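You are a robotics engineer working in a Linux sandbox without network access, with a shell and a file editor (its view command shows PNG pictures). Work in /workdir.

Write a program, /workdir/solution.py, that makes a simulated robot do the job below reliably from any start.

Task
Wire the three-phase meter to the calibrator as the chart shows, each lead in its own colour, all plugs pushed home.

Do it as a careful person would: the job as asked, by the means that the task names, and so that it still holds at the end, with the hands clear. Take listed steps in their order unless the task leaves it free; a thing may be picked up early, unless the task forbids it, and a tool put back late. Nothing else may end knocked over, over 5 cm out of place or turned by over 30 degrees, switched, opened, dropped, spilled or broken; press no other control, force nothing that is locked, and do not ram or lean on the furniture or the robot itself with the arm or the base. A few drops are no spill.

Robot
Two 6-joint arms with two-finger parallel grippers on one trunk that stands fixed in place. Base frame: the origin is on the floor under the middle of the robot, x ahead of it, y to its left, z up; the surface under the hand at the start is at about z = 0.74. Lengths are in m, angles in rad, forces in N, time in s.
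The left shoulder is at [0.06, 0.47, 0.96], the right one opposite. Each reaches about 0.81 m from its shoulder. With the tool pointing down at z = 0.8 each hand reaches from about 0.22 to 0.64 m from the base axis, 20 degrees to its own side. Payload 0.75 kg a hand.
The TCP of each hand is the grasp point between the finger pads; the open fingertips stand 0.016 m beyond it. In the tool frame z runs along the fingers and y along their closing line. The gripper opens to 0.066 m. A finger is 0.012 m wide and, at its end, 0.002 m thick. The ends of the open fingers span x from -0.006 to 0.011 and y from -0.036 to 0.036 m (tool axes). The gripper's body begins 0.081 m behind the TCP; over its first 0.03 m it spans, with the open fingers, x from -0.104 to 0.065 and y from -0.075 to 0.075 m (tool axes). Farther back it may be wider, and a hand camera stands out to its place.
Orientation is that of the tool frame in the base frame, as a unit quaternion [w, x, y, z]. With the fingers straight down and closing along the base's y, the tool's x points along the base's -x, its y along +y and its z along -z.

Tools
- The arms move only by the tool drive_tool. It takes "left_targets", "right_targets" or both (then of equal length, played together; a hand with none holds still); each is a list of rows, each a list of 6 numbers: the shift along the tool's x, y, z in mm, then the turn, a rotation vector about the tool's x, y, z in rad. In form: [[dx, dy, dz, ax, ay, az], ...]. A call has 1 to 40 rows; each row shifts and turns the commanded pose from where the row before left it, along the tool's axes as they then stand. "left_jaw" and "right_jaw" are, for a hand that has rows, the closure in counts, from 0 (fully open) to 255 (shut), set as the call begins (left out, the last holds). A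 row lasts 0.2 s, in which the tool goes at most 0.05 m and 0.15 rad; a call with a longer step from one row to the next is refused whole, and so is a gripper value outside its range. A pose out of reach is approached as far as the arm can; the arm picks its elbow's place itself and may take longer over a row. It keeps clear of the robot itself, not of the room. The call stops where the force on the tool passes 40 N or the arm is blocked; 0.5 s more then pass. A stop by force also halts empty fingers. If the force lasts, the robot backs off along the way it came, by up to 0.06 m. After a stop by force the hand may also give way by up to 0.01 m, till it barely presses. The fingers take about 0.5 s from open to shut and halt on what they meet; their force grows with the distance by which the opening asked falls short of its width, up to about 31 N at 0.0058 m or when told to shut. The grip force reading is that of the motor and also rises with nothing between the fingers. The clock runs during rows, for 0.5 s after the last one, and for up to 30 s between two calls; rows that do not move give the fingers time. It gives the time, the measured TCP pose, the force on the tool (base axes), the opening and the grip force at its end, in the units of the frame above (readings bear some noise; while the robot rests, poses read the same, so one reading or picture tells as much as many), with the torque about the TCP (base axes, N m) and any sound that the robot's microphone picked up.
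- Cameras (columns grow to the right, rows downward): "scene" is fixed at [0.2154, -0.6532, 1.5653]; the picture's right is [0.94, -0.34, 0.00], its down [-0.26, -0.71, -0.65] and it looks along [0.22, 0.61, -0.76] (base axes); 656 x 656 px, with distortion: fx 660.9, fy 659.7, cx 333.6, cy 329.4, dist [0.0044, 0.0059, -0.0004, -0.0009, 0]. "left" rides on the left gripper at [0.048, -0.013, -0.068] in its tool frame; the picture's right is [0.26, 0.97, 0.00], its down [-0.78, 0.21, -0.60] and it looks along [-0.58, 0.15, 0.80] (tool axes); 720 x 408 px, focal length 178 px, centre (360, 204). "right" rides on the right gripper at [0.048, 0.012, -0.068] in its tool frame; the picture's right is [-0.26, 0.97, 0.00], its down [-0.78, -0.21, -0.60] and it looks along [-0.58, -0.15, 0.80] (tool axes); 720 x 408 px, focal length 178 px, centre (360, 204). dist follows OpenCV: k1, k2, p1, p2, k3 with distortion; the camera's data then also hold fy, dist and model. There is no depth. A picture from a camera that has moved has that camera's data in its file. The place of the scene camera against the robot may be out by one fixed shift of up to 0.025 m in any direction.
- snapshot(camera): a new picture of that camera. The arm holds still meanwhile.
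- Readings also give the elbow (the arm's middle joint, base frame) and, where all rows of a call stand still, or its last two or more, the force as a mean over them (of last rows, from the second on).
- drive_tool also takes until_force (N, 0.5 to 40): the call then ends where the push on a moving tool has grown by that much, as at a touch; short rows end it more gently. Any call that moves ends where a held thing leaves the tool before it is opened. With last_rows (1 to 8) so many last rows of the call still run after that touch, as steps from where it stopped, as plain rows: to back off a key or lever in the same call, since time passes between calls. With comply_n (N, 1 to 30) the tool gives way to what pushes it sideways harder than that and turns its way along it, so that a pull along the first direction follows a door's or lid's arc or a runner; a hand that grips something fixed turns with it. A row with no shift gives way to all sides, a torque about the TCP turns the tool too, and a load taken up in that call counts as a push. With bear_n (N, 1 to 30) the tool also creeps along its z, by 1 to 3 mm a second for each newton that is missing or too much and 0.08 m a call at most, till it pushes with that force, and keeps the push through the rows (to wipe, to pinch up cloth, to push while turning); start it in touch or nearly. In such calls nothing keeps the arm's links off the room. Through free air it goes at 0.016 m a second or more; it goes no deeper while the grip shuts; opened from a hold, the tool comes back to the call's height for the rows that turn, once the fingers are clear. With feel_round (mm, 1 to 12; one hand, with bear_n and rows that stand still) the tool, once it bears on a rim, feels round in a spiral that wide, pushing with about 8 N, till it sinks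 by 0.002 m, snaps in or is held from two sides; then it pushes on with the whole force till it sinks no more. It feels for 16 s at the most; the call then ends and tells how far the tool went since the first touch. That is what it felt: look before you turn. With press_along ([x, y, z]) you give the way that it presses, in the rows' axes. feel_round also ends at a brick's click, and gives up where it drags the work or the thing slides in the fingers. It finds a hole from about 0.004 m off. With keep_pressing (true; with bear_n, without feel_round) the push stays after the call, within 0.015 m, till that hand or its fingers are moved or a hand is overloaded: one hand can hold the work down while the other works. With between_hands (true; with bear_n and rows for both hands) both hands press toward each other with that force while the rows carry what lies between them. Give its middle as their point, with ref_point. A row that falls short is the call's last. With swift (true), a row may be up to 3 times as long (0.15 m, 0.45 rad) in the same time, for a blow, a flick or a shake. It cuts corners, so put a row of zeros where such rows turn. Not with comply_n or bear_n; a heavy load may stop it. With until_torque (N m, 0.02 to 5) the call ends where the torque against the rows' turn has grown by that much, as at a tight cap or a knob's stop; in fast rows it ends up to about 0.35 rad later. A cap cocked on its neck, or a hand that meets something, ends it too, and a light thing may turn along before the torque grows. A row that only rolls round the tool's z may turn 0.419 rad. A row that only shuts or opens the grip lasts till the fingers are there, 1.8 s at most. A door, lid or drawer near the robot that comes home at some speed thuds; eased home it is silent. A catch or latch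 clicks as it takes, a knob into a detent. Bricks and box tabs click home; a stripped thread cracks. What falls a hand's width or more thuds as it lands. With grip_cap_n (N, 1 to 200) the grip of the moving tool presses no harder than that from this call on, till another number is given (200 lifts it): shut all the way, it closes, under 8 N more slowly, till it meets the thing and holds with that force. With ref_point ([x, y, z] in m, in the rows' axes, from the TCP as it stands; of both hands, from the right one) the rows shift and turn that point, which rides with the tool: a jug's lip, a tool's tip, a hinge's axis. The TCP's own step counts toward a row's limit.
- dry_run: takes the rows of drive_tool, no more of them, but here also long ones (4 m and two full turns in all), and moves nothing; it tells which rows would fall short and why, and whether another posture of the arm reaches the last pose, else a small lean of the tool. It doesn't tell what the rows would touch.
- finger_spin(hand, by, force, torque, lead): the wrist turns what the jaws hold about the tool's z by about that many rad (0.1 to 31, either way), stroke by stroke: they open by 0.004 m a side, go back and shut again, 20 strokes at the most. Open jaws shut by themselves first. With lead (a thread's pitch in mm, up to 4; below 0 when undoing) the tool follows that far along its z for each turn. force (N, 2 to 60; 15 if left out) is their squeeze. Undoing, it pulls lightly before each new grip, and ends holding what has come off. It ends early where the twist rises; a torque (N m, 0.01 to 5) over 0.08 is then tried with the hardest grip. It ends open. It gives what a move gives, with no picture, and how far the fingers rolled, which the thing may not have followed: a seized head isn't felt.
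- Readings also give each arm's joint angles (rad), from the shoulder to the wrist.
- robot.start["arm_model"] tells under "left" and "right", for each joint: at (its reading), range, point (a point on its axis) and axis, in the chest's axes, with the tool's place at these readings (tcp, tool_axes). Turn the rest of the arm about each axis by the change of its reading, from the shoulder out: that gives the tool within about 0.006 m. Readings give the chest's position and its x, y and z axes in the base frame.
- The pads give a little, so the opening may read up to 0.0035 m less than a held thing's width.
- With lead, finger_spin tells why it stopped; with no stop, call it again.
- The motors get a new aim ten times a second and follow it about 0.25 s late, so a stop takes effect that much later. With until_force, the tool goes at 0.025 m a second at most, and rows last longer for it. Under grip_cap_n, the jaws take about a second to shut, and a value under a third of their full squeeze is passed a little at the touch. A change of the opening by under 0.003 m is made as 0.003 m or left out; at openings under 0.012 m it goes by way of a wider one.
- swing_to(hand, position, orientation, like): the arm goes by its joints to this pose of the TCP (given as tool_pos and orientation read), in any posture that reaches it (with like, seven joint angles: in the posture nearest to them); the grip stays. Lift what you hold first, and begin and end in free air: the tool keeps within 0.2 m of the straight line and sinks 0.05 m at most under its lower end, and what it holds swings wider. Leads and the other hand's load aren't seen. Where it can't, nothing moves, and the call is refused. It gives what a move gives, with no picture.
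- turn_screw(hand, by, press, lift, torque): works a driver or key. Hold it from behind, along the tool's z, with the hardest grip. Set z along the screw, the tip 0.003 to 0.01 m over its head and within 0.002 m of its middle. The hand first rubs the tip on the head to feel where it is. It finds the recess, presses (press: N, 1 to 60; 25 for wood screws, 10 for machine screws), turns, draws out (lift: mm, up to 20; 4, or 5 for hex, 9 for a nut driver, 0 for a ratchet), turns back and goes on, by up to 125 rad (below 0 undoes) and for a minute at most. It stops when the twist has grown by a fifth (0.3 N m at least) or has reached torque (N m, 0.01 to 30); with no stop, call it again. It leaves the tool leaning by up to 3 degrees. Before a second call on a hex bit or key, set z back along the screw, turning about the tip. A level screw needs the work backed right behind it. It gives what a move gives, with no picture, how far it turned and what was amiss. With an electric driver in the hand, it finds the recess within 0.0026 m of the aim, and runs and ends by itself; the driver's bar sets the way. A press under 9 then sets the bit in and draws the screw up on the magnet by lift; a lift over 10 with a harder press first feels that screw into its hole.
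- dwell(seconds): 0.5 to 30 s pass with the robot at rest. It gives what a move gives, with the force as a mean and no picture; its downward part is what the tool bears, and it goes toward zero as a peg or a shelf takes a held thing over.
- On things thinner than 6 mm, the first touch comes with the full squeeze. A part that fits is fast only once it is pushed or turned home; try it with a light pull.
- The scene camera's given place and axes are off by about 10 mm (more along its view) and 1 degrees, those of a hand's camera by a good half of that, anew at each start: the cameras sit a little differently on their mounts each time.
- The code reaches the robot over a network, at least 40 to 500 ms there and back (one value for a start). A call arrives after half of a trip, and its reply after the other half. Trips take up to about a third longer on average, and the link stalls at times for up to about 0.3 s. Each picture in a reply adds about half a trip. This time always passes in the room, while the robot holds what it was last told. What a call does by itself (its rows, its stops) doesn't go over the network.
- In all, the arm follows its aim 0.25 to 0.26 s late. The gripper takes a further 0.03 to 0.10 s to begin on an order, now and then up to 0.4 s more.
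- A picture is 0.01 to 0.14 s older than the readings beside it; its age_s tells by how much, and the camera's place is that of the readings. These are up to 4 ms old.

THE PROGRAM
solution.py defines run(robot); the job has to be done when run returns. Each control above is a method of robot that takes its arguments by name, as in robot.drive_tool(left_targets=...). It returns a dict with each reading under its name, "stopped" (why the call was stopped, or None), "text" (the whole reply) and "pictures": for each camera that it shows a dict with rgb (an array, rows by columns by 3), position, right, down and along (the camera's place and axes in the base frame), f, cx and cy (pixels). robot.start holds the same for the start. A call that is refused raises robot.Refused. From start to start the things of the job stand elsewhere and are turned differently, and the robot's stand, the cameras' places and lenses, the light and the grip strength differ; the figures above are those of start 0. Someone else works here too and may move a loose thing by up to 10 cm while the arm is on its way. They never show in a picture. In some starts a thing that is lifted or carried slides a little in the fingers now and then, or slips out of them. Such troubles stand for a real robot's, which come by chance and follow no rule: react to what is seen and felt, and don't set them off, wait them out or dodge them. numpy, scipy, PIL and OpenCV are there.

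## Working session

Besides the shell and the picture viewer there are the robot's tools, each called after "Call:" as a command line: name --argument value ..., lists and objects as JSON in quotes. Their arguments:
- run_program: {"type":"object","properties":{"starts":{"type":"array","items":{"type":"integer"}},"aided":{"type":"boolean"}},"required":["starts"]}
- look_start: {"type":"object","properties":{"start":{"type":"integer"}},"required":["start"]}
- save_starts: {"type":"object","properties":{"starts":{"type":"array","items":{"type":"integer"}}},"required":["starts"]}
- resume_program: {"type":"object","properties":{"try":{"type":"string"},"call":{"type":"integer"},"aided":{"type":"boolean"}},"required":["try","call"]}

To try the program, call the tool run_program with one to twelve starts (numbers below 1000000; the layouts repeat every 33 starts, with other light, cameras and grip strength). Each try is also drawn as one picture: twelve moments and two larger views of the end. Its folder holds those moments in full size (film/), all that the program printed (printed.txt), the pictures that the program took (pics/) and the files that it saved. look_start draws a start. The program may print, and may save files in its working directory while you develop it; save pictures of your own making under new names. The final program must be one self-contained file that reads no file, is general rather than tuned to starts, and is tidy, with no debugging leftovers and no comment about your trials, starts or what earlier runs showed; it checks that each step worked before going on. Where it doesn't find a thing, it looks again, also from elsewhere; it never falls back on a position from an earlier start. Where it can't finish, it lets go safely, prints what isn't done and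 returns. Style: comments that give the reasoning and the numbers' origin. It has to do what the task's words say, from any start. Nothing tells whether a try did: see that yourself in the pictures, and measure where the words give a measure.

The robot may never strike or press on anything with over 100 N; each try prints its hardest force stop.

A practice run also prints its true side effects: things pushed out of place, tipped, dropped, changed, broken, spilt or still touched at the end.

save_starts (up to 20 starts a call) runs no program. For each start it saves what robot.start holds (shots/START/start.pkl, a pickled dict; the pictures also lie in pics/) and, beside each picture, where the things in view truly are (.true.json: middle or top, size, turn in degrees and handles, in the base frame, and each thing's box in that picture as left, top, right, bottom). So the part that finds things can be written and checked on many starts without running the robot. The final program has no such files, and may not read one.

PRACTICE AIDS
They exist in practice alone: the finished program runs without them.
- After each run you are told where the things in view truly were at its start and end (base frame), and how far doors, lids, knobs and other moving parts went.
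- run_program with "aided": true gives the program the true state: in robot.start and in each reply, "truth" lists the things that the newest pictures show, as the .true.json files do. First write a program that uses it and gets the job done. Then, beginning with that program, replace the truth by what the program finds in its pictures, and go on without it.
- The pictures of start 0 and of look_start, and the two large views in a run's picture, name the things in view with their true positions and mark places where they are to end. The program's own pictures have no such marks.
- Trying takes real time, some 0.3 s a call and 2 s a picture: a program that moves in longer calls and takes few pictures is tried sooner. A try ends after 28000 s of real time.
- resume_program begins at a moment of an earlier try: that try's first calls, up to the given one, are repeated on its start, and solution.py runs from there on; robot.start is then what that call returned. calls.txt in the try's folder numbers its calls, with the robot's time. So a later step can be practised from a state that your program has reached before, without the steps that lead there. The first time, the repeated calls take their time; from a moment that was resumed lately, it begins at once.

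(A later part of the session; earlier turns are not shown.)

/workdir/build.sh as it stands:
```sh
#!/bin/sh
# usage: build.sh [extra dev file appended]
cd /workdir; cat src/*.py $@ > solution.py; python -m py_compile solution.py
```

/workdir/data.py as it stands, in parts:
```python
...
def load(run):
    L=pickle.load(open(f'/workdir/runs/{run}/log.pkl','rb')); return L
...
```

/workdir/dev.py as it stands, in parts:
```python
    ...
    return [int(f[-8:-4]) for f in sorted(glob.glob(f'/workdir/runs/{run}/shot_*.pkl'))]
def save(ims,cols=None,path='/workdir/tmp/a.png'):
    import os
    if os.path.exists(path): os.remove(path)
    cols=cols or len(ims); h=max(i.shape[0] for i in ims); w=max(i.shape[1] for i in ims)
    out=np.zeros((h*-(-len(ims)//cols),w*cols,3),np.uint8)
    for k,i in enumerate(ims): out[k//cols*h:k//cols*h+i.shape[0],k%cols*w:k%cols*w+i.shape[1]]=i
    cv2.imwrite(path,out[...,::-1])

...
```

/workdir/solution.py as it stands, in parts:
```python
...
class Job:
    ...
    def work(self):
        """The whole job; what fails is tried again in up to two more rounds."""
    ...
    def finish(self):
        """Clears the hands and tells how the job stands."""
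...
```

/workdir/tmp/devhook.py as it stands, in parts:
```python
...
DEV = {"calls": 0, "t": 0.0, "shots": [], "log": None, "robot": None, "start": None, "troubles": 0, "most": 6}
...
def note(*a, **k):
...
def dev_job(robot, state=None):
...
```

Call:
run_program --starts '[48,101,137,232,346,436,580,664,789,903,1234,4326]'

```text
start 48: the program ran to its end; ended at 1038 s after 551 calls; force stops 0; side effects: none; picture: runs/035_start48/film.png
truly, at the start (base frame, m): red lead middle [0.434, 0.191, 0.751]; red plug middle [0.559, 0.205, 0.754], turned -90.0 degrees; red plug middle [0.559, 0.177, 0.754], turned -90.0 degrees; yellow lead middle [0.434, -0.375, 0.751]; yellow plug middle [0.559, -0.361, 0.754], turned -90.0 degrees; yellow plug middle [0.559, -0.389, 0.754], turned -90.0 degrees; blue lead middle [0.434, 0.247, 0.751]; blue plug middle [0.559, 0.261, 0.754], turned -90.0 degrees; blue plug middle [0.559, 0.233, 0.754], turned -90.0 degrees; black lead middle [0.434, -0.487, 0.751]; black plug middle [0.559, -0.473, 0.754], turned -90.0 degrees; black plug middle [0.559, -0.501, 0.754], turned -90.0 degrees; green lead middle [0.434, 0.135, 0.751]; green plug middle [0.559, 0.149, 0.754], turned -90.0 degrees; green plug middle [0.559, 0.121, 0.754], turned -90.0 degrees; white lead middle [0.434, -0.431, 0.751]
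truly, at the end (base frame, m): red lead middle [0.408, -0.059, 0.767]; red plug middle [0.514, 0.065, 0.784], turned -90.0 degrees; red plug middle [0.514, -0.175, 0.784], turned -91.0 degrees; yellow lead middle [0.415, -0.101, 0.766]; yellow plug middle [0.514, 0.033, 0.784], turned -89.0 degrees; yellow plug middle [0.514, -0.239, 0.784], turned -91.0 degrees; blue lead middle [0.413, -0.137, 0.77]; blue plug middle [0.514, 0.001, 0.784], turned -90.0 degrees; blue plug middle [0.513, -0.271, 0.784], turned -91.0 degrees; black lead middle [0.4, -0.086, 0.771]; black plug middle [0.514, -0.144, 0.784], turned -90.0 degrees; black plug middle [0.514, -0.031, 0.784], turned -90.0 degrees; green lead middle [0.407, -0.187, 0.768]; green plug middle [0.514, -0.063, 0.784], turned -90.0 degrees; green plug middle [0.513, -0.303, 0.784], turned -91.0 degrees; white lead middle [0.392, -0.146, 0.767]
all twelve plugs are home

start 101: the program ran to its end; ended at 1100 s after 552 calls; force stops 0; side effects: none; picture: runs/035_start101/film.png
truly, at the start (base frame, m): red lead middle [0.434, 0.191, 0.751]; red plug middle [0.559, 0.205, 0.754], turned -90.0 degrees; red plug middle [0.559, 0.177, 0.754], turned -90.0 degrees; yellow lead middle [0.434, -0.375, 0.751]; yellow plug middle [0.559, -0.361, 0.754], turned -90.0 degrees; yellow plug middle [0.559, -0.389, 0.754], turned -90.0 degrees; blue lead middle [0.434, 0.247, 0.751]; blue plug middle [0.559, 0.261, 0.754], turned -90.0 degrees; blue plug middle [0.559, 0.233, 0.754], turned -90.0 degrees; black lead middle [0.434, -0.487, 0.751]; black plug middle [0.559, -0.473, 0.754], turned -90.0 degrees; black plug middle [0.559, -0.501, 0.754], turned -90.0 degrees; green lead middle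 [0.434, 0.135, 0.751]; green plug middle [0.559, 0.149, 0.754], turned -90.0 degrees; green plug middle [0.559, 0.121, 0.754], turned -90.0 degrees; white lead middle [0.434, -0.431, 0.751]
truly, at the end (base frame, m): red lead middle [0.408, -0.058, 0.767]; red plug middle [0.515, 0.065, 0.784], turned -90.0 degrees; red plug middle [0.514, -0.176, 0.784], turned -91.0 degrees; yellow lead middle [0.416, -0.101, 0.766]; yellow plug middle [0.515, 0.033, 0.784], turned -89.0 degrees; yellow plug middle [0.514, -0.24, 0.784], turned -91.0 degrees; blue lead middle [0.414, -0.137, 0.77]; blue plug middle [0.514, 0.001, 0.784], turned -90.0 degrees; blue plug middle [0.514, -0.272, 0.784], turned -91.0 degrees; black lead middle [0.4, -0.087, 0.772]; black plug middle [0.514, -0.144, 0.784], turned -90.0 degrees; black plug middle [0.515, -0.031, 0.784], turned -90.0 degrees; green lead middle [0.407, -0.187, 0.767]; green plug middle [0.513, -0.063, 0.784], turned -90.0 degrees; green plug middle [0.514, -0.304, 0.784], turned -90.0 degrees; white lead middle [0.393, -0.146, 0.767]
all twelve plugs are home

start 137: the program ran to its end; ended at 2184 s after 1041 calls; force stops 0; side effects: none; picture: runs/035_start137/film.png
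truly, at the start (base frame, m): red lead middle [0.434, 0.341, 0.751]; red plug middle [0.559, 0.355, 0.754], turned -90.0 degrees; red plug middle [0.559, 0.327, 0.754], turned -90.0 degrees; yellow lead middle [0.434, -0.225, 0.751]; yellow plug middle [0.559, -0.211, 0.754], turned -90.0 degrees; yellow plug middle [0.559, -0.239, 0.754], turned -90.0 degrees; blue lead middle [0.434, 0.397, 0.751]; blue plug middle [0.559, 0.411, 0.754], turned -90.0 degrees; blue plug middle [0.559, 0.383, 0.754], turned -90.0 degrees; black lead middle [0.434, -0.337, 0.751]; black plug middle [0.559, -0.323, 0.754], turned -90.0 degrees; black plug middle [0.559, -0.351, 0.754], turned -90.0 degrees; green lead middle [0.434, 0.285, 0.751]; green plug middle [0.559, 0.299, 0.754], turned -90.0 degrees; green plug middle [0.559, 0.271, 0.754], turned -90.0 degrees; white lead middle [0.434, -0.281, 0.751]
truly, at the end (base frame, m): red lead middle [0.41, 0.091, 0.768]; red plug middle [0.517, 0.214, 0.784], turned -90.0 degrees; red plug middle [0.517, -0.025, 0.784], turned -91.0 degrees; yellow lead middle [0.408, 0.041, 0.759]; yellow plug middle [0.501, 0.188, 0.755], turned -81.0 degrees; yellow plug middle [0.517, -0.089, 0.784], turned -91.0 degrees; blue lead middle [0.415, 0.015, 0.774]; blue plug middle [0.518, 0.15, 0.784], turned -90.0 degrees; blue plug middle [0.517, -0.121, 0.784], turned -90.0 degrees; black lead middle [0.405, 0.055, 0.77]; black plug middle [0.517, 0.007, 0.784], turned -90.0 degrees; black plug middle [0.518, 0.118, 0.784], turned -90.0 degrees; green lead middle [0.41, -0.034, 0.767]; green plug middle [0.518, 0.086, 0.784], turned -90.0 degrees; green plug middle [0.517, -0.153, 0.784], turned -91.0 degrees; white lead middle [0.396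, 0.01, 0.767]
the fingers met something beside the yellow plug
the yellow plug's pin doesn't find its socket
the yellow plug isn't in its socket of the calibrator
the fingers met something beside the red plug
the fingers met something beside the blue plug
the fingers met something beside the blue plug
the fingers met something beside the blue plug
the fingers met something beside the blue plug
the yellow plug isn't in its socket of the calibrator
the fingers met something beside the yellow plug
the fingers met something beside the yellow plug
the fingers met something beside the yellow plug
the yellow plug isn't in its socket of the calibrator
no hand can take the yellow plug where it lies
no hand can take the yellow plug where it lies
no hand can take the yellow plug where it lies
no hand can take the yellow plug where it lies
not done: the yellow lead's plug isn't home in the calibrator

start 232: the program ran to its end; ended at 1110 s after 584 calls; force stops 0; side effects: none; picture: runs/035_start232/film.png
truly, at the start (base frame, m): red lead middle [0.434, 0.291, 0.751]; red plug middle [0.559, 0.305, 0.754], turned -90.0 degrees; red plug middle [0.559, 0.277, 0.754], turned -90.0 degrees; yellow lead middle [0.434, -0.275, 0.751]; yellow plug middle [0.559, -0.261, 0.754], turned -90.0 degrees; yellow plug middle [0.559, -0.289, 0.754], turned -90.0 degrees; blue lead middle [0.434, 0.347, 0.751]; blue plug middle [0.559, 0.361, 0.754], turned -90.0 degrees; blue plug middle [0.559, 0.333, 0.754], turned -90.0 degrees; black lead middle [0.434, -0.387, 0.751]; black plug middle [0.559, -0.373, 0.754], turned -90.0 degrees; black plug middle [0.559, -0.401, 0.754], turned -90.0 degrees; green lead middle [0.434, 0.235, 0.751]; green plug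 middle [0.559, 0.249, 0.754], turned -90.0 degrees; green plug middle [0.559, 0.221, 0.754], turned -90.0 degrees; white lead middle [0.434, -0.331, 0.751]
truly, at the end (base frame, m): red lead middle [0.408, 0.04, 0.767]; red plug middle [0.514, 0.164, 0.784], turned -90.0 degrees; red plug middle [0.514, -0.076, 0.784], turned -91.0 degrees; yellow lead middle [0.415, -0.003, 0.767]; yellow plug middle [0.514, 0.132, 0.784], turned -89.0 degrees; yellow plug middle [0.514, -0.14, 0.784], turned -91.0 degrees; blue lead middle [0.414, -0.037, 0.77]; blue plug middle [0.514, 0.1, 0.784], turned -89.0 degrees; blue plug middle [0.514, -0.172, 0.784], turned -91.0 degrees; black lead middle [0.402, 0.001, 0.77]; black plug middle [0.514, -0.044, 0.784], turned -90.0 degrees; black plug middle [0.514, 0.069, 0.784], turned -90.0 degrees; green lead middle [0.407, -0.086, 0.767]; green plug middle [0.514, 0.036, 0.784], turned -90.0 degrees; green plug middle [0.514, -0.204, 0.784], turned -91.0 degrees; white lead middle [0.393, -0.041, 0.767]
all twelve plugs are home

start 346: the program ran to its end; ended at 1169 s after 618 calls; force stops 0; side effects: none; picture: runs/035_start346/film.png
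truly, at the start (base frame, m): red lead middle [0.434, 0.241, 0.751]; red plug middle [0.559, 0.255, 0.754], turned -90.0 degrees; red plug middle [0.559, 0.227, 0.754], turned -90.0 degrees; yellow lead middle [0.434, -0.325, 0.751]; yellow plug middle [0.559, -0.311, 0.754], turned -90.0 degrees; yellow plug middle [0.559, -0.339, 0.754], turned -90.0 degrees; blue lead middle [0.434, 0.297, 0.751]; blue plug middle [0.559, 0.311, 0.754], turned -90.0 degrees; blue plug middle [0.559, 0.283, 0.754], turned -90.0 degrees; black lead middle [0.434, -0.437, 0.751]; black plug middle [0.559, -0.423, 0.754], turned -90.0 degrees; black plug middle [0.559, -0.451, 0.754], turned -90.0 degrees; green lead middle [0.434, 0.185, 0.751]; green plug middle [0.559, 0.199, 0.754], turned -90.0 degrees; green plug middle [0.559, 0.171, 0.754], turned -90.0 degrees; white lead middle [0.434, -0.381, 0.751]
truly, at the end (base frame, m): red lead middle [0.409, -0.01, 0.767]; red plug middle [0.515, 0.115, 0.784], turned -90.0 degrees; red plug middle [0.515, -0.126, 0.784], turned -90.0 degrees; yellow lead middle [0.416, -0.052, 0.767]; yellow plug middle [0.515, 0.083, 0.784], turned -90.0 degrees; yellow plug middle [0.515, -0.19, 0.784], turned -91.0 degrees; blue lead middle [0.415, -0.088, 0.77]; blue plug middle [0.515, 0.051, 0.784], turned -89.0 degrees; blue plug middle [0.515, -0.222, 0.784], turned -90.0 degrees; black lead middle [0.4, -0.037, 0.771]; black plug middle [0.515, -0.094, 0.784], turned -90.0 degrees; black plug middle [0.515, 0.019, 0.784], turned -90.0 degrees; green lead middle [0.409, -0.138, 0.767]; green plug middle [0.515, -0.013, 0.784], turned -90.0 degrees; green plug middle [0.515, -0.254, 0.784], turned -90.0 degrees; white lead middle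 [0.393, -0.095, 0.766]
all twelve plugs are home

start 436: the program ran to its end; ended at 1165 s after 598 calls; force stops 0; side effects: none; picture: runs/035_start436/film.png
truly, at the start (base frame, m): red lead middle [0.434, 0.241, 0.751]; red plug middle [0.559, 0.255, 0.754], turned -90.0 degrees; red plug middle [0.559, 0.227, 0.754], turned -90.0 degrees; yellow lead middle [0.434, -0.325, 0.751]; yellow plug middle [0.559, -0.311, 0.754], turned -90.0 degrees; yellow plug middle [0.559, -0.339, 0.754], turned -90.0 degrees; blue lead middle [0.434, 0.297, 0.751]; blue plug middle [0.559, 0.311, 0.754], turned -90.0 degrees; blue plug middle [0.559, 0.283, 0.754], turned -90.0 degrees; black lead middle [0.434, -0.437, 0.751]; black plug middle [0.559, -0.423, 0.754], turned -90.0 degrees; black plug middle [0.559, -0.451, 0.754], turned -90.0 degrees; green lead middle [0.434, 0.185, 0.751]; green plug middle [0.559, 0.199, 0.754], turned -90.0 degrees; green plug middle [0.559, 0.171, 0.754], turned -90.0 degrees; white lead middle [0.434, -0.381, 0.751]
truly, at the end (base frame, m): red lead middle [0.408, -0.008, 0.767]; red plug middle [0.515, 0.115, 0.784], turned -90.0 degrees; red plug middle [0.515, -0.125, 0.784], turned -90.0 degrees; yellow lead middle [0.416, -0.051, 0.766]; yellow plug middle [0.515, 0.083, 0.784], turned -90.0 degrees; yellow plug middle [0.515, -0.189, 0.784], turned -91.0 degrees; blue lead middle [0.415, -0.087, 0.77]; blue plug middle [0.515, 0.051, 0.784], turned -89.0 degrees; blue plug middle [0.515, -0.221, 0.784], turned -90.0 degrees; black lead middle [0.4, -0.037, 0.772]; black plug middle [0.515, -0.093, 0.784], turned -90.0 degrees; black plug middle [0.515, 0.019, 0.784], turned -90.0 degrees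; green lead middle [0.408, -0.139, 0.767]; green plug middle [0.515, -0.014, 0.784], turned -89.0 degrees; green plug middle [0.515, -0.253, 0.784], turned -90.0 degrees; white lead middle [0.393, -0.095, 0.766]
all twelve plugs are home

start 580: the program ran to its end; ended at 1015 s after 559 calls; force stops 0; side effects: none; picture: runs/035_start580/film.png
truly, at the start (base frame, m): red lead middle [0.434, 0.191, 0.751]; red plug middle [0.559, 0.205, 0.754], turned -90.0 degrees; red plug middle [0.559, 0.177, 0.754], turned -90.0 degrees; yellow lead middle [0.434, -0.375, 0.751]; yellow plug middle [0.559, -0.361, 0.754], turned -90.0 degrees; yellow plug middle [0.559, -0.389, 0.754], turned -90.0 degrees; blue lead middle [0.434, 0.247, 0.751]; blue plug middle [0.559, 0.261, 0.754], turned -90.0 degrees; blue plug middle [0.559, 0.233, 0.754], turned -90.0 degrees; black lead middle [0.434, -0.487, 0.751]; black plug middle [0.559, -0.473, 0.754], turned -90.0 degrees; black plug middle [0.559, -0.501, 0.754], turned -90.0 degrees; green lead middle [0.434, 0.135, 0.751]; green plug middle [0.559, 0.149, 0.754], turned -90.0 degrees; green plug middle [0.559, 0.121, 0.754], turned -90.0 degrees; white lead middle [0.434, -0.431, 0.751]
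truly, at the end (base frame, m): red lead middle [0.408, -0.058, 0.767]; red plug middle [0.514, 0.065, 0.784], turned -90.0 degrees; red plug middle [0.514, -0.176, 0.784], turned -90.0 degrees; yellow lead middle [0.416, -0.101, 0.766]; yellow plug middle [0.514, 0.033, 0.784], turned -89.0 degrees; yellow plug middle [0.514, -0.24, 0.784], turned -91.0 degrees; blue lead middle [0.414, -0.137, 0.77]; blue plug middle [0.514, 0.001, 0.784], turned -90.0 degrees; blue plug middle [0.514, -0.272, 0.784], turned -90.0 degrees; black lead middle [0.399, -0.087, 0.772]; black plug middle [0.514, -0.144, 0.784], turned -90.0 degrees; black plug middle [0.514, -0.031, 0.784], turned -90.0 degrees; green lead middle [0.408, -0.187, 0.767]; green plug middle [0.514, -0.063, 0.784], turned -90.0 degrees; green plug middle [0.514, -0.304, 0.784], turned -90.0 degrees; white lead middle [0.393, -0.145, 0.767]
all twelve plugs are home

start 664: the program ran to its end; ended at 1277 s after 590 calls; force stops 0; side effects: none; picture: runs/035_start664/film.png
truly, at the start (base frame, m): red lead middle [0.433, 0.291, 0.751]; red plug middle [0.559, 0.305, 0.754], turned -90.0 degrees; red plug middle [0.559, 0.277, 0.754], turned -90.0 degrees; yellow lead middle [0.434, -0.275, 0.751]; yellow plug middle [0.56, -0.261, 0.754], turned -90.0 degrees; yellow plug middle [0.56, -0.289, 0.754], turned -90.0 degrees; blue lead middle [0.433, 0.347, 0.751]; blue plug middle [0.559, 0.361, 0.754], turned -90.0 degrees; blue plug middle [0.559, 0.333, 0.754], turned -90.0 degrees; black lead middle [0.434, -0.387, 0.751]; black plug middle [0.56, -0.373, 0.754], turned -90.0 degrees; black plug middle [0.56, -0.401, 0.754], turned -90.0 degrees; green lead middle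 [0.433, 0.235, 0.751]; green plug middle [0.559, 0.249, 0.754], turned -90.0 degrees; green plug middle [0.559, 0.221, 0.754], turned -90.0 degrees; white lead middle [0.434, -0.331, 0.751]
truly, at the end (base frame, m): red lead middle [0.409, 0.041, 0.767]; red plug middle [0.515, 0.165, 0.784], turned -90.0 degrees; red plug middle [0.515, -0.076, 0.784], turned -90.0 degrees; yellow lead middle [0.416, -0.002, 0.766]; yellow plug middle [0.515, 0.133, 0.784], turned -89.0 degrees; yellow plug middle [0.515, -0.14, 0.784], turned -90.0 degrees; blue lead middle [0.415, -0.032, 0.772]; blue plug middle [0.515, 0.101, 0.784], turned -90.0 degrees; blue plug middle [0.515, -0.172, 0.784], turned -62.0 degrees; black lead middle [0.401, 0.005, 0.771]; black plug middle [0.515, -0.044, 0.784], turned -90.0 degrees; black plug middle [0.515, 0.069, 0.784], turned -90.0 degrees; green lead middle [0.408, -0.087, 0.767]; green plug middle [0.515, 0.037, 0.784], turned -90.0 degrees; green plug middle [0.515, -0.204, 0.784], turned -90.0 degrees; white lead middle [0.394, -0.041, 0.769]
all twelve plugs are home

start 789: the program ran to its end; ended at 1234 s after 588 calls; force stops 0; side effects: none; picture: runs/035_start789/film.png
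truly, at the start (base frame, m): red lead middle [0.434, 0.241, 0.751]; red plug middle [0.559, 0.255, 0.754], turned -90.0 degrees; red plug middle [0.559, 0.227, 0.754], turned -90.0 degrees; yellow lead middle [0.434, -0.325, 0.751]; yellow plug middle [0.559, -0.311, 0.754], turned -90.0 degrees; yellow plug middle [0.559, -0.339, 0.754], turned -90.0 degrees; blue lead middle [0.434, 0.297, 0.751]; blue plug middle [0.559, 0.311, 0.754], turned -90.0 degrees; blue plug middle [0.559, 0.283, 0.754], turned -90.0 degrees; black lead middle [0.434, -0.437, 0.751]; black plug middle [0.559, -0.423, 0.754], turned -90.0 degrees; black plug middle [0.559, -0.451, 0.754], turned -90.0 degrees; green lead middle [0.434, 0.185, 0.751]; green plug middle [0.559, 0.199, 0.754], turned -90.0 degrees; green plug middle [0.559, 0.171, 0.754], turned -90.0 degrees; white lead middle [0.434, -0.381, 0.751]
truly, at the end (base frame, m): red lead middle [0.408, -0.008, 0.767]; red plug middle [0.515, 0.115, 0.784], turned -90.0 degrees; red plug middle [0.515, -0.126, 0.784], turned -90.0 degrees; yellow lead middle [0.416, -0.05, 0.767]; yellow plug middle [0.515, 0.083, 0.784], turned -90.0 degrees; yellow plug middle [0.515, -0.189, 0.784], turned -91.0 degrees; blue lead middle [0.415, -0.087, 0.77]; blue plug middle [0.515, 0.051, 0.784], turned -89.0 degrees; blue plug middle [0.515, -0.221, 0.784], turned -91.0 degrees; black lead middle [0.4, -0.036, 0.771]; black plug middle [0.515, -0.094, 0.784], turned -90.0 degrees; black plug middle [0.515, 0.019, 0.784], turned -90.0 degrees; green lead middle [0.408, -0.137, 0.767]; green plug middle [0.515, -0.013, 0.784], turned -89.0 degrees; green plug middle [0.515, -0.254, 0.784], turned -90.0 degrees; white lead middle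 [0.393, -0.095, 0.766]
all twelve plugs are home

start 903: the program ran to its end; ended at 1198 s after 598 calls; force stops 0; side effects: none; picture: runs/035_start903/film.png
truly, at the start (base frame, m): red lead middle [0.433, 0.341, 0.751]; red plug middle [0.559, 0.355, 0.754], turned -90.0 degrees; red plug middle [0.559, 0.327, 0.754], turned -90.0 degrees; yellow lead middle [0.434, -0.225, 0.751]; yellow plug middle [0.56, -0.211, 0.754], turned -90.0 degrees; yellow plug middle [0.56, -0.239, 0.754], turned -90.0 degrees; blue lead middle [0.433, 0.397, 0.751]; blue plug middle [0.559, 0.411, 0.754], turned -90.0 degrees; blue plug middle [0.559, 0.383, 0.754], turned -90.0 degrees; black lead middle [0.434, -0.337, 0.751]; black plug middle [0.56, -0.323, 0.754], turned -90.0 degrees; black plug middle [0.56, -0.351, 0.754], turned -90.0 degrees; green lead middle [0.433, 0.285, 0.751]; green plug middle [0.559, 0.299, 0.754], turned -90.0 degrees; green plug middle [0.559, 0.271, 0.754], turned -90.0 degrees; white lead middle [0.434, -0.281, 0.751]
truly, at the end (base frame, m): red lead middle [0.409, 0.091, 0.767]; red plug middle [0.516, 0.215, 0.784], turned -90.0 degrees; red plug middle [0.515, -0.025, 0.784], turned -91.0 degrees; yellow lead middle [0.416, 0.048, 0.767]; yellow plug middle [0.515, 0.183, 0.784], turned -89.0 degrees; yellow plug middle [0.515, -0.089, 0.784], turned -91.0 degrees; blue lead middle [0.415, 0.015, 0.772]; blue plug middle [0.516, 0.151, 0.784], turned -90.0 degrees; blue plug middle [0.515, -0.121, 0.784], turned -90.0 degrees; black lead middle [0.404, 0.052, 0.771]; black plug middle [0.516, 0.007, 0.784], turned -90.0 degrees; black plug middle [0.516, 0.119, 0.784], turned -90.0 degrees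; green lead middle [0.408, -0.035, 0.767]; green plug middle [0.516, 0.087, 0.784], turned -90.0 degrees; green plug middle [0.515, -0.153, 0.784], turned -90.0 degrees; white lead middle [0.395, 0.011, 0.767]
all twelve plugs are home

start 1234: the program ran to its end; ended at 2817 s after 1350 calls; force stops 45, the hardest at 51 N; side effects: none; picture: runs/035_start1234/film.png
truly, at the start (base frame, m): red lead middle [0.434, 0.191, 0.751]; red plug middle [0.559, 0.205, 0.754], turned -90.0 degrees; red plug middle [0.559, 0.177, 0.754], turned -90.0 degrees; yellow lead middle [0.434, -0.375, 0.751]; yellow plug middle [0.559, -0.361, 0.754], turned -90.0 degrees; yellow plug middle [0.559, -0.389, 0.754], turned -90.0 degrees; blue lead middle [0.434, 0.247, 0.751]; blue plug middle [0.559, 0.261, 0.754], turned -90.0 degrees; blue plug middle [0.559, 0.233, 0.754], turned -90.0 degrees; black lead middle [0.434, -0.487, 0.751]; black plug middle [0.559, -0.473, 0.754], turned -90.0 degrees; black plug middle [0.559, -0.501, 0.754], turned -90.0 degrees; green lead middle [0.434, 0.135, 0.751]; green plug middle [0.559, 0.149, 0.754], turned -90.0 degrees; green plug middle [0.559, 0.121, 0.754], turned -90.0 degrees; white lead middle [0.434, -0.431, 0.751]
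truly, at the end (base frame, m): red lead middle [0.283, 0.06, 0.594]; red plug middle [0.357, 0.109, 0.755], turned -51.0 degrees; yellow lead middle [0.37, -0.197, 0.757]; yellow plug middle [0.411, -0.05, 0.784], turned -57.0 degrees; yellow plug middle [0.515, -0.276, 0.784], turned -91.0 degrees; blue lead middle [0.355, 0.129, 0.751]; blue plug middle [0.512, 0.225, 0.754], turned -57.0 degrees; blue plug middle [0.363, -0.031, 0.757], turned -145.0 degrees; black lead middle [0.434, -0.487, 0.751]; black plug middle [0.56, -0.473, 0.754], turned -89.0 degrees; black plug middle [0.56, -0.5, 0.754], turned -90.0 degrees; green lead middle [0.357, -0.169, 0.76]; green plug middle [0.463, -0.131, 0.784], turned 123.0 degrees; green plug middle [0.387, -0.055, 0.755], turned 147.0 degrees; white lead middle [0.374, -0.216, 0.754]; white plug middle [0.407, -0.109, 0.754], turned -52.0 degrees
 tool passed its limit at 40 N (the readings are from after the stop); the commanded pose is now the measured one
the left arm was stopped: stopped in row 5 (left hand): the force on the tool passed its limit at 44 N (the readings are from after the stop); the commanded pose is now the measured one
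the white socket of the calibrator isn't clearly seen; feeling for it
the right arm was stopped: stopped in row 29 (right hand): the force on the tool passed its limit at 40 N (the readings are from after the stop); the commanded pose is now the measured one
the right arm was stopped: stopped in row 3 (right hand): the force on the tool passed its limit at 40 N (the readings are from after the stop); the commanded pose is now the measured one
the white socket of the meter isn't clearly seen; feeling for it
the fingers shut to 0.0 mm on the white plug
the fingers shut to 0.0 mm on the white plug
the black socket of the calibrator isn't clearly seen; feeling for it
the right arm was stopped: stopped in row 2 (right hand): the force on the tool passed its limit at 44 N (the readings are from after the stop); the commanded pose is now the measured one
the right arm was stopped: stopped in row 5 (right hand): the force on the tool passed its limit at 42 N (the readings are from after the stop); the commanded pose is now the measured one
the black socket of the calibrator isn't clearly seen; feeling for it
the right arm was stopped: stopped in row 2 (right hand): the force on the tool passed its limit at 46 N (the readings are from after the stop); the commanded pose is now the measured one
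the right arm was stopped: stopped in row 5 (right hand): the force on the tool passed its limit at 44 N (the readings are from after the stop); the commanded pose is now the measured one
the right arm was stopped: stopped in row 6 (right hand): the force on the tool passed its limit at 40 N (the readings are from after the stop); the commanded pose is now the measured one
not done: the red lead's plug isn't home in the calibrator
not done: the red lead's plug isn't home in the meter
not done: the green lead's plug isn't home in the meter
not done: the blue lead's plug isn't home in the calibrator
not done: the blue lead's plug isn't home in the meter
not done: the white lead's plug isn't home in the calibrator
not done: the white lead's plug isn't home in the meter
not done: the black lead's plug isn't home in the calibrator
not done: the black lead's plug isn't home in the meter

start 4326: the program ran to its end; ended at 1044 s after 550 calls; force stops 0; side effects: none; picture: runs/035_start4326/film.png
truly, at the start (base frame, m): red lead middle [0.434, 0.191, 0.751]; red plug middle [0.559, 0.205, 0.754], turned -90.0 degrees; red plug middle [0.559, 0.177, 0.754], turned -90.0 degrees; yellow lead middle [0.434, -0.375, 0.751]; yellow plug middle [0.559, -0.361, 0.754], turned -90.0 degrees; yellow plug middle [0.559, -0.389, 0.754], turned -90.0 degrees; blue lead middle [0.434, 0.247, 0.751]; blue plug middle [0.559, 0.261, 0.754], turned -90.0 degrees; blue plug middle [0.559, 0.233, 0.754], turned -90.0 degrees; black lead middle [0.434, -0.487, 0.751]; black plug middle [0.559, -0.473, 0.754], turned -90.0 degrees; black plug middle [0.559, -0.501, 0.754], turned -90.0 degrees; green lead middle [0.434, 0.135, 0.751]; green plug middle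 [0.559, 0.149, 0.754], turned -90.0 degrees; green plug middle [0.559, 0.121, 0.754], turned -90.0 degrees; white lead middle [0.434, -0.431, 0.751]
truly, at the end (base frame, m): red lead middle [0.408, -0.058, 0.767]; red plug middle [0.514, 0.065, 0.784], turned -90.0 degrees; red plug middle [0.514, -0.176, 0.784], turned -91.0 degrees; yellow lead middle [0.416, -0.101, 0.766]; yellow plug middle [0.515, 0.033, 0.784], turned -89.0 degrees; yellow plug middle [0.514, -0.24, 0.784], turned -91.0 degrees; blue lead middle [0.414, -0.137, 0.77]; blue plug middle [0.514, 0.001, 0.784], turned -90.0 degrees; blue plug middle [0.514, -0.272, 0.784], turned -91.0 degrees; black lead middle [0.4, -0.086, 0.772]; black plug middle [0.514, -0.144, 0.784], turned -90.0 degrees; black plug middle [0.514, -0.031, 0.784], turned -90.0 degrees; green lead middle [0.408, -0.187, 0.767]; green plug middle [0.515, -0.063, 0.784], turned -90.0 degrees; green plug middle [0.514, -0.304, 0.784], turned -91.0 degrees; white lead middle [0.393, -0.144, 0.767]
all twelve plugs are home
```

View /workdir/runs/035_start1234/film.png

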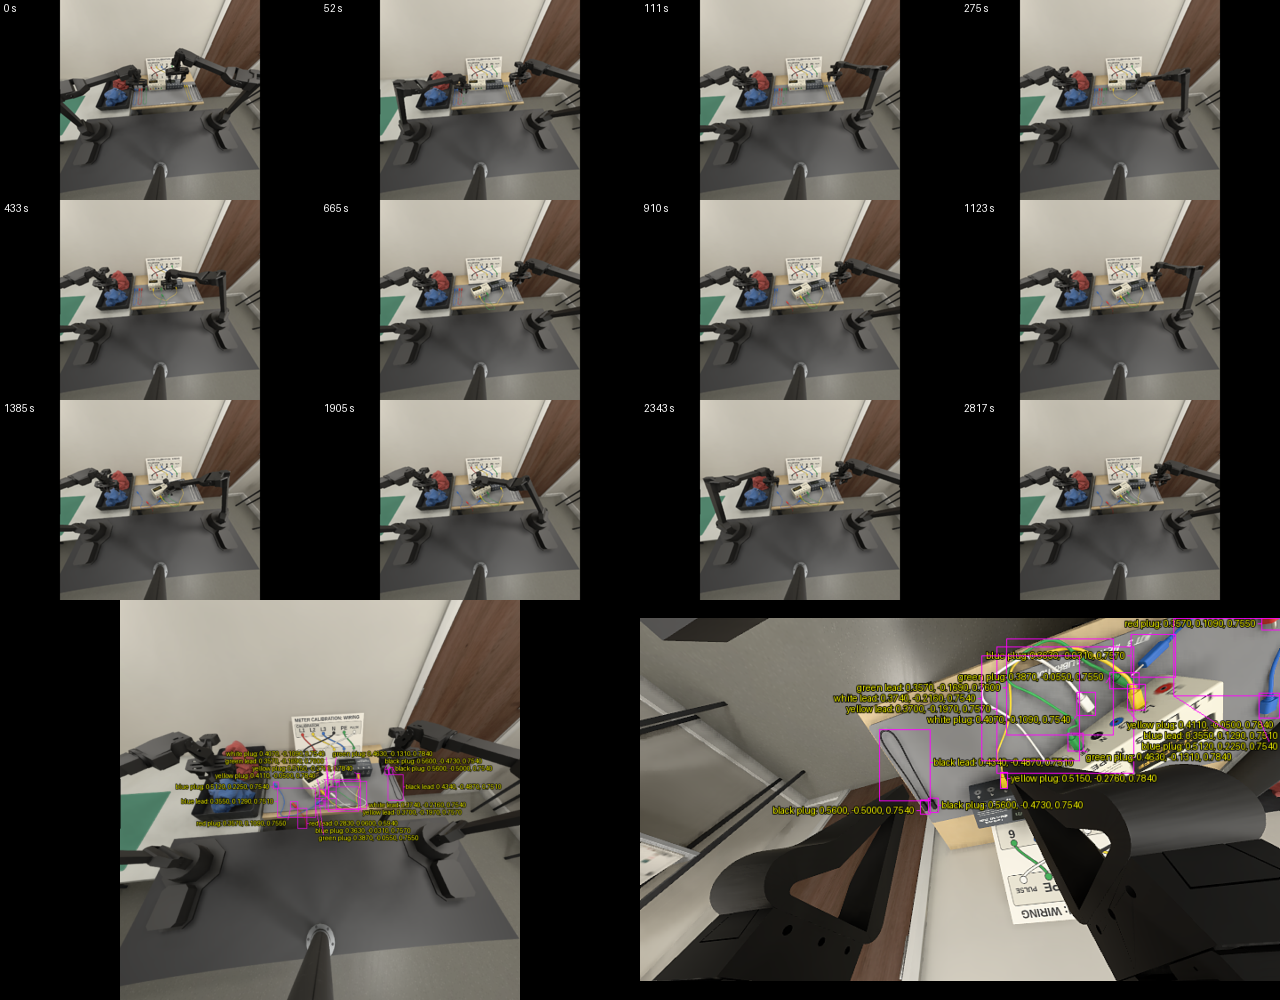

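```bash
cd /workdir; cut -c1-150 runs/035_start1234/printed.txt | head -40; ls runs/035_start1234; ls runs/035_start1234/pics | wc -l; grep -v "drive_tool$\|snapshot$" runs/035_start1234/calls.txt | head -20 | cut -c1-200
```

```text
the right arm was stopped: stopped in row 16 (right hand): the arm was blocked (hand on something outside); the commanded pose is now the measured one
the right arm was stopped: stopped in row 2 (right hand): the force on the tool passed its limit at 43 N (the readings are from after the stop); the c
the green socket of the meter isn't clearly seen; feeling for it
the right arm was stopped: stopped in row 5 (right hand): the force on the tool passed its limit at 40 N (the readings are from after the stop); the c
the green socket of the meter isn't clearly seen; feeling for it
the right arm was stopped: stopped in row 5 (right hand): the force on the tool passed its limit at 42 N (the readings are from after the stop); the c
the green socket of the meter isn't clearly seen; feeling for it
the fingers shut to 17.0 mm on the green plug
the left arm was stopped: stopped in row 13 (left hand): the force on the tool passed its limit at 40 N (the readings are from after the stop); the co
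the red plug sits too badly in the fingers
the red socket of the calibrator isn't clearly seen; feeling for it
the left arm was stopped: stopped in row 6 (left hand): the force on the tool passed its limit at 42 N (the readings are from after the stop); the com
a red plug isn't to be found
a red plug isn't to be found
the blue plug sits too badly in the fingers
the blue plug sits too badly in the fingers
the left arm was stopped: stopped in row 6 (left hand): the force on the tool passed its limit at 41 N (the readings are from after the stop); the com
the left arm was stopped: stopped in row 5 (left hand): the force on the tool passed its limit at 44 N (the readings are from after the stop); the com
the left arm was stopped: stopped in row 5 (left hand): the force on the tool passed its limit at 42 N (the readings are from after the stop); the com
the left arm was stopped: stopped in row 5 (left hand): the force on the tool passed its limit at 45 N (the readings are from after the stop); the com
the white socket of the calibrator isn't clearly seen; feeling for it
the right arm was stopped: stopped in row 2 (right hand): the force on the tool passed its limit at 51 N (the readings are from after the stop); the c
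the right arm was stopped: stopped in row 5 (right hand): the force on the tool passed its limit at 43 N (the readings are from after the stop); the c
the white socket of the calibrator isn't clearly seen; feeling for it
the right arm was stopped: stopped in row 2 (right hand): the force on the tool passed its limit at 50 N (the readings are from after the stop); the c
the right arm was stopped: stopped in row 5 (right hand): the force on the tool passed its limit at 43 N (the readings are from after the stop); the c
the black socket of the calibrator isn't clearly seen; feeling for it
the right arm was stopped: stopped in row 2 (right hand): the force on the tool passed its limit at 51 N (the readings are from after the stop); the c
the right arm was stopped: stopped in row 5 (right hand): the force on the tool passed its limit at 45 N (the readings are from after the stop); the c
the black socket of the calibrator isn't clearly seen; feeling for it
the right arm was stopped: stopped in row 2 (right hand): the force on the tool passed its limit at 46 N (the readings are from after the stop); the c
the right arm was stopped: stopped in row 5 (right hand): the force on the tool passed its limit at 45 N (the readings are from after the stop); the c
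the right arm was stopped: stopped in row 6 (right hand): the force on the tool passed its limit at 40 N (the readings are from after the stop); the c
the green socket of the meter isn't clearly seen; feeling for it
the fingers met something beside the green plug
the green socket of the meter isn't clearly seen; feeling for it
the fingers met something beside the green plug
the green socket of the meter isn't clearly seen; feeling for it
the fingers shut to 17.0 mm on the green plug
the green socket of the meter isn't clearly seen; feeling for it
calls.txt
film
film.png
pics
printed.txt
solution.py
980
```

```bash
cd /workdir && ls runs/035_start1234/pics | grep png | sed -n '60,130p' | tr '\n' ' '; echo; cat runs/035_start1234/pics/$(ls runs/035_start1234/pics | grep json | sed -n 70p); echo; awk '$2>400 && $2<560' runs/035_start1234/calls.txt | tr '\n' ';' | sed 's/drive_tool/d/g; s/snapshot/SNAP/g; s/ s / /g'
```

```text
1068_left.png 1070_left.png 1074_right.png 1076_right.png 1078_right.png 1080_right.png 1082_right.png 1085_left.png 1087_left.png 1089_left.png 1091_left.png 1093_left.png 1095_left.png 1098_right.png 1100_right.png 1102_right.png 1104_right.png 1106_right.png 1109_left.png 1111_left.png 1113_left.png 1115_left.png 1117_left.png 1119_left.png 1122_right.png 1124_right.png 1126_right.png 1128_right.png 1130_right.png 1134_left.png 1136_left.png 1138_left.png 1140_left.png 1142_left.png 1144_left.png 1147_right.png 1149_right.png 1151_right.png 1153_right.png 1155_right.png 1158_left.png 1160_left.png 1162_left.png 1164_left.png 1166_left.png 1168_left.png 1171_left.png 1173_left.png 1175_left.png 1177_left.png 1179_left.png 1181_left.png 1184_left.png 1186_left.png 1188_left.png 1190_left.png 1194_left.png 1196_left.png 1198_left.png 1200_left.png 1202_left.png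 1204_left.png 1208_right.png 1210_right.png 1212_right.png 1214_right.png 1216_right.png 1219_right.png 121_right.png 1229_right.png 1231_right.png 
{"position": [0.3262, 0.1944, 0.9521], "right": [-0.3063, 0.9498, -0.0636], "down": [0.7753, 0.2876, 0.5624], "along": [0.5524, 0.123, -0.8244], "f": 178.1, "cx": 360.0, "cy": 204.0, "age_s": 0.1}
182 401.8 d;183 405.2 d;184 408.8 d;185 412.2 d;186 414.5 d;187 416.1 d;188 418.4 d;189 420.7 d;190 421.0 SNAP;191 424.4 d;192 424.8 SNAP;193 429.6 d;194 432.9 d;195 433.3 SNAP;196 437.7 d;197 438.1 SNAP;198 442.4 d;199 444.1 d;200 444.5 SNAP;201 447.1 d;202 448.4 d;203 449.9 d;204 451.5 d;205 453.2 d;206 455.4 d;207 459.4 d;208 461.7 d;209 465.1 d;210 465.4 SNAP;211 469.6 d;212 470.0 SNAP;213 476.4 d;214 478.5 d;215 480.8 d;216 482.4 d;217 483.7 d;218 488.1 d;219 488.5 SNAP;220 491.3 d;221 491.6 SNAP;222 496.3 d;223 496.6 SNAP;224 498.7 d;225 499.0 SNAP;226 501.2 d;227 501.6 SNAP;228 505.9 d;229 507.8 d;230 508.2 SNAP;231 511.1 d;232 512.5 d;233 514.0 d;234 515.6 d;235 517.3 d;236 519.4 d;237 523.7 d;238 524.1 SNAP;239 526.6 d;240 528.4 d;241 530.2 d;242 532.4 d;243 537.8 d;244 538.2 SNAP;245 542.5 d;246 542.9 SNAP;247 546.1 d;248 548.0 d;249 550.4 d;250 552.1 d;251 554.3 d;252 557.7 d;253 558.1 SNAP;
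```

```bash
cd /workdir && cat > pv.py <<'E'
import sys,glob,cv2,numpy as np,re,json
# usage: pv.py run from to [cols] | pv.py run n,n,n -> tmp/a.png, upright pictures of a final-build run
run=sys.argv[1]; fs={int(re.match(r'(\d+)_',f.split('/')[-1])[1]):f for f in glob.glob(f'/workdir/runs/{run}/pics/*.png') if 'scene' not in f}
if ',' in sys.argv[2]: ns=[int(n) for n in sys.argv[2].split(',') if n]; cols=2
else: ns=[n for n in sorted(fs) if int(sys.argv[2])<=n<=int(sys.argv[3])]; cols=int(sys.argv[4]) if len(sys.argv)>4 else 3
ims=[]
for n in ns:
    im=cv2.imread(fs[n])[::-1,::-1].copy(); j=json.load(open(fs[n][:-4]+'.json'))
    cv2.putText(im,f"{n} {fs[n].split('_')[-1][:-4]} {j['position']}",(5,20),0,0.7,(255,0,255),2); ims.append(im)
while len(ims)%cols: ims.append(0*ims[0])
im=np.vstack([np.hstack(ims[k:k+cols]) for k in range(0,len(ims),cols)])
if cols>2: im=cv2.resize(im,None,fx=2.2/cols,fy=2.2/cols,interpolation=cv2.INTER_AREA)
cv2.imwrite('/workdir/tmp/a.png',im)
E
python pv.py 035_start1234 190 227 3
```

```text
(no output)
```

View /workdir/tmp/a.png

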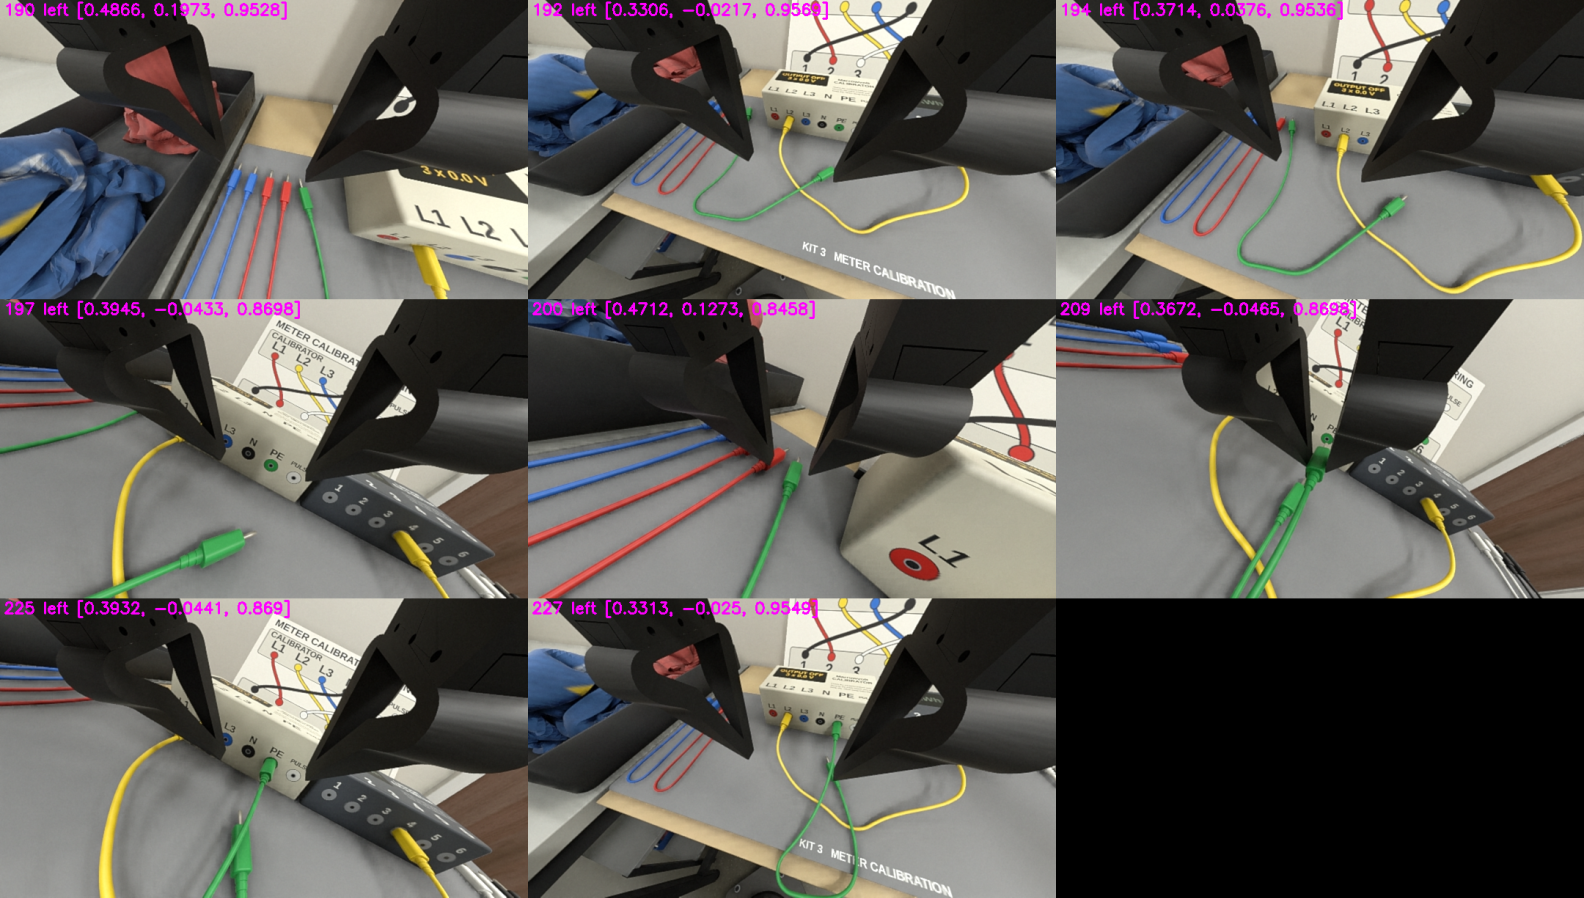

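```bash
cd /workdir && python pv.py 035_start1234 228 275 3
```

```text
(no output)
```

View /workdir/tmp/a.png

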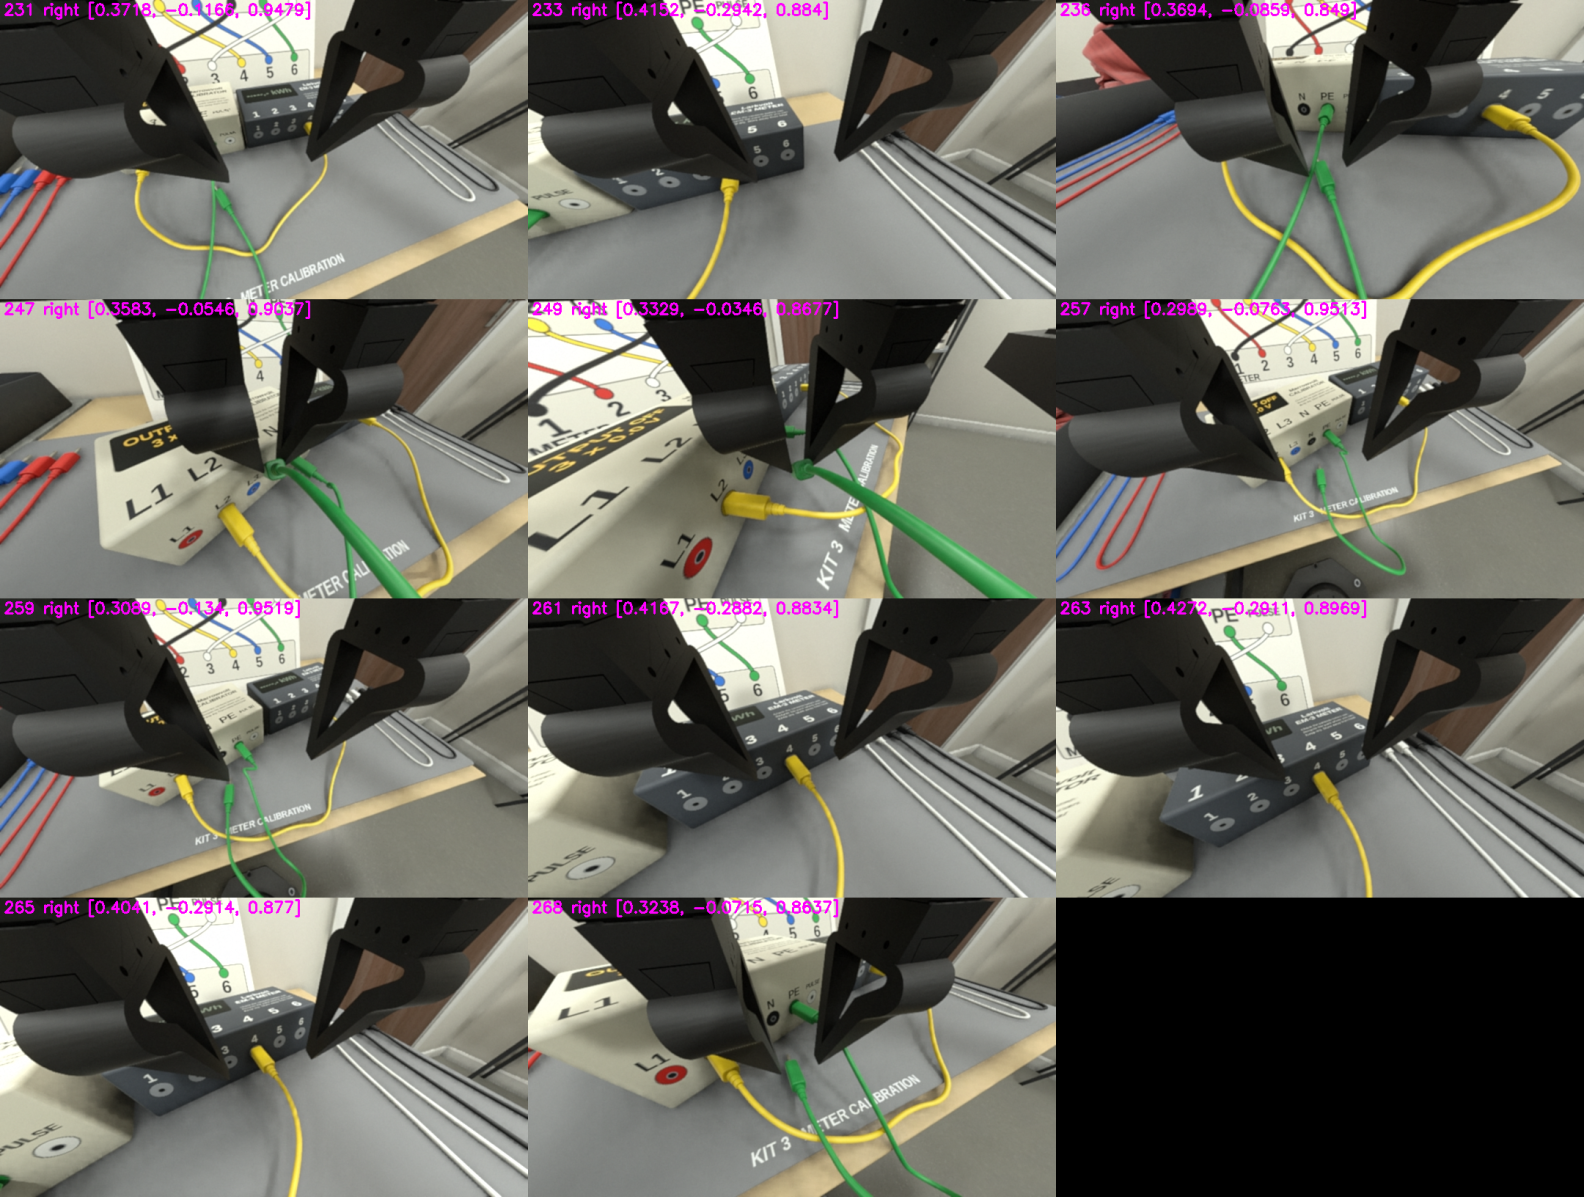

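```bash
cd /workdir && cp solution.py tmp/final_035.py
cat > tmp/run6.py <<'E'


def run(robot):
    job = dev_job(robot)
    DEV["most"] = 1
    try:
        job.work()
        job.finish()
    except Exception:
        note(traceback.format_exc())
        print(traceback.format_exc()[-200:])
E
./build.sh tmp/devhook.py tmp/run6.py; python pv.py 035_start137 0 34 4
```

```text
(no output)
```

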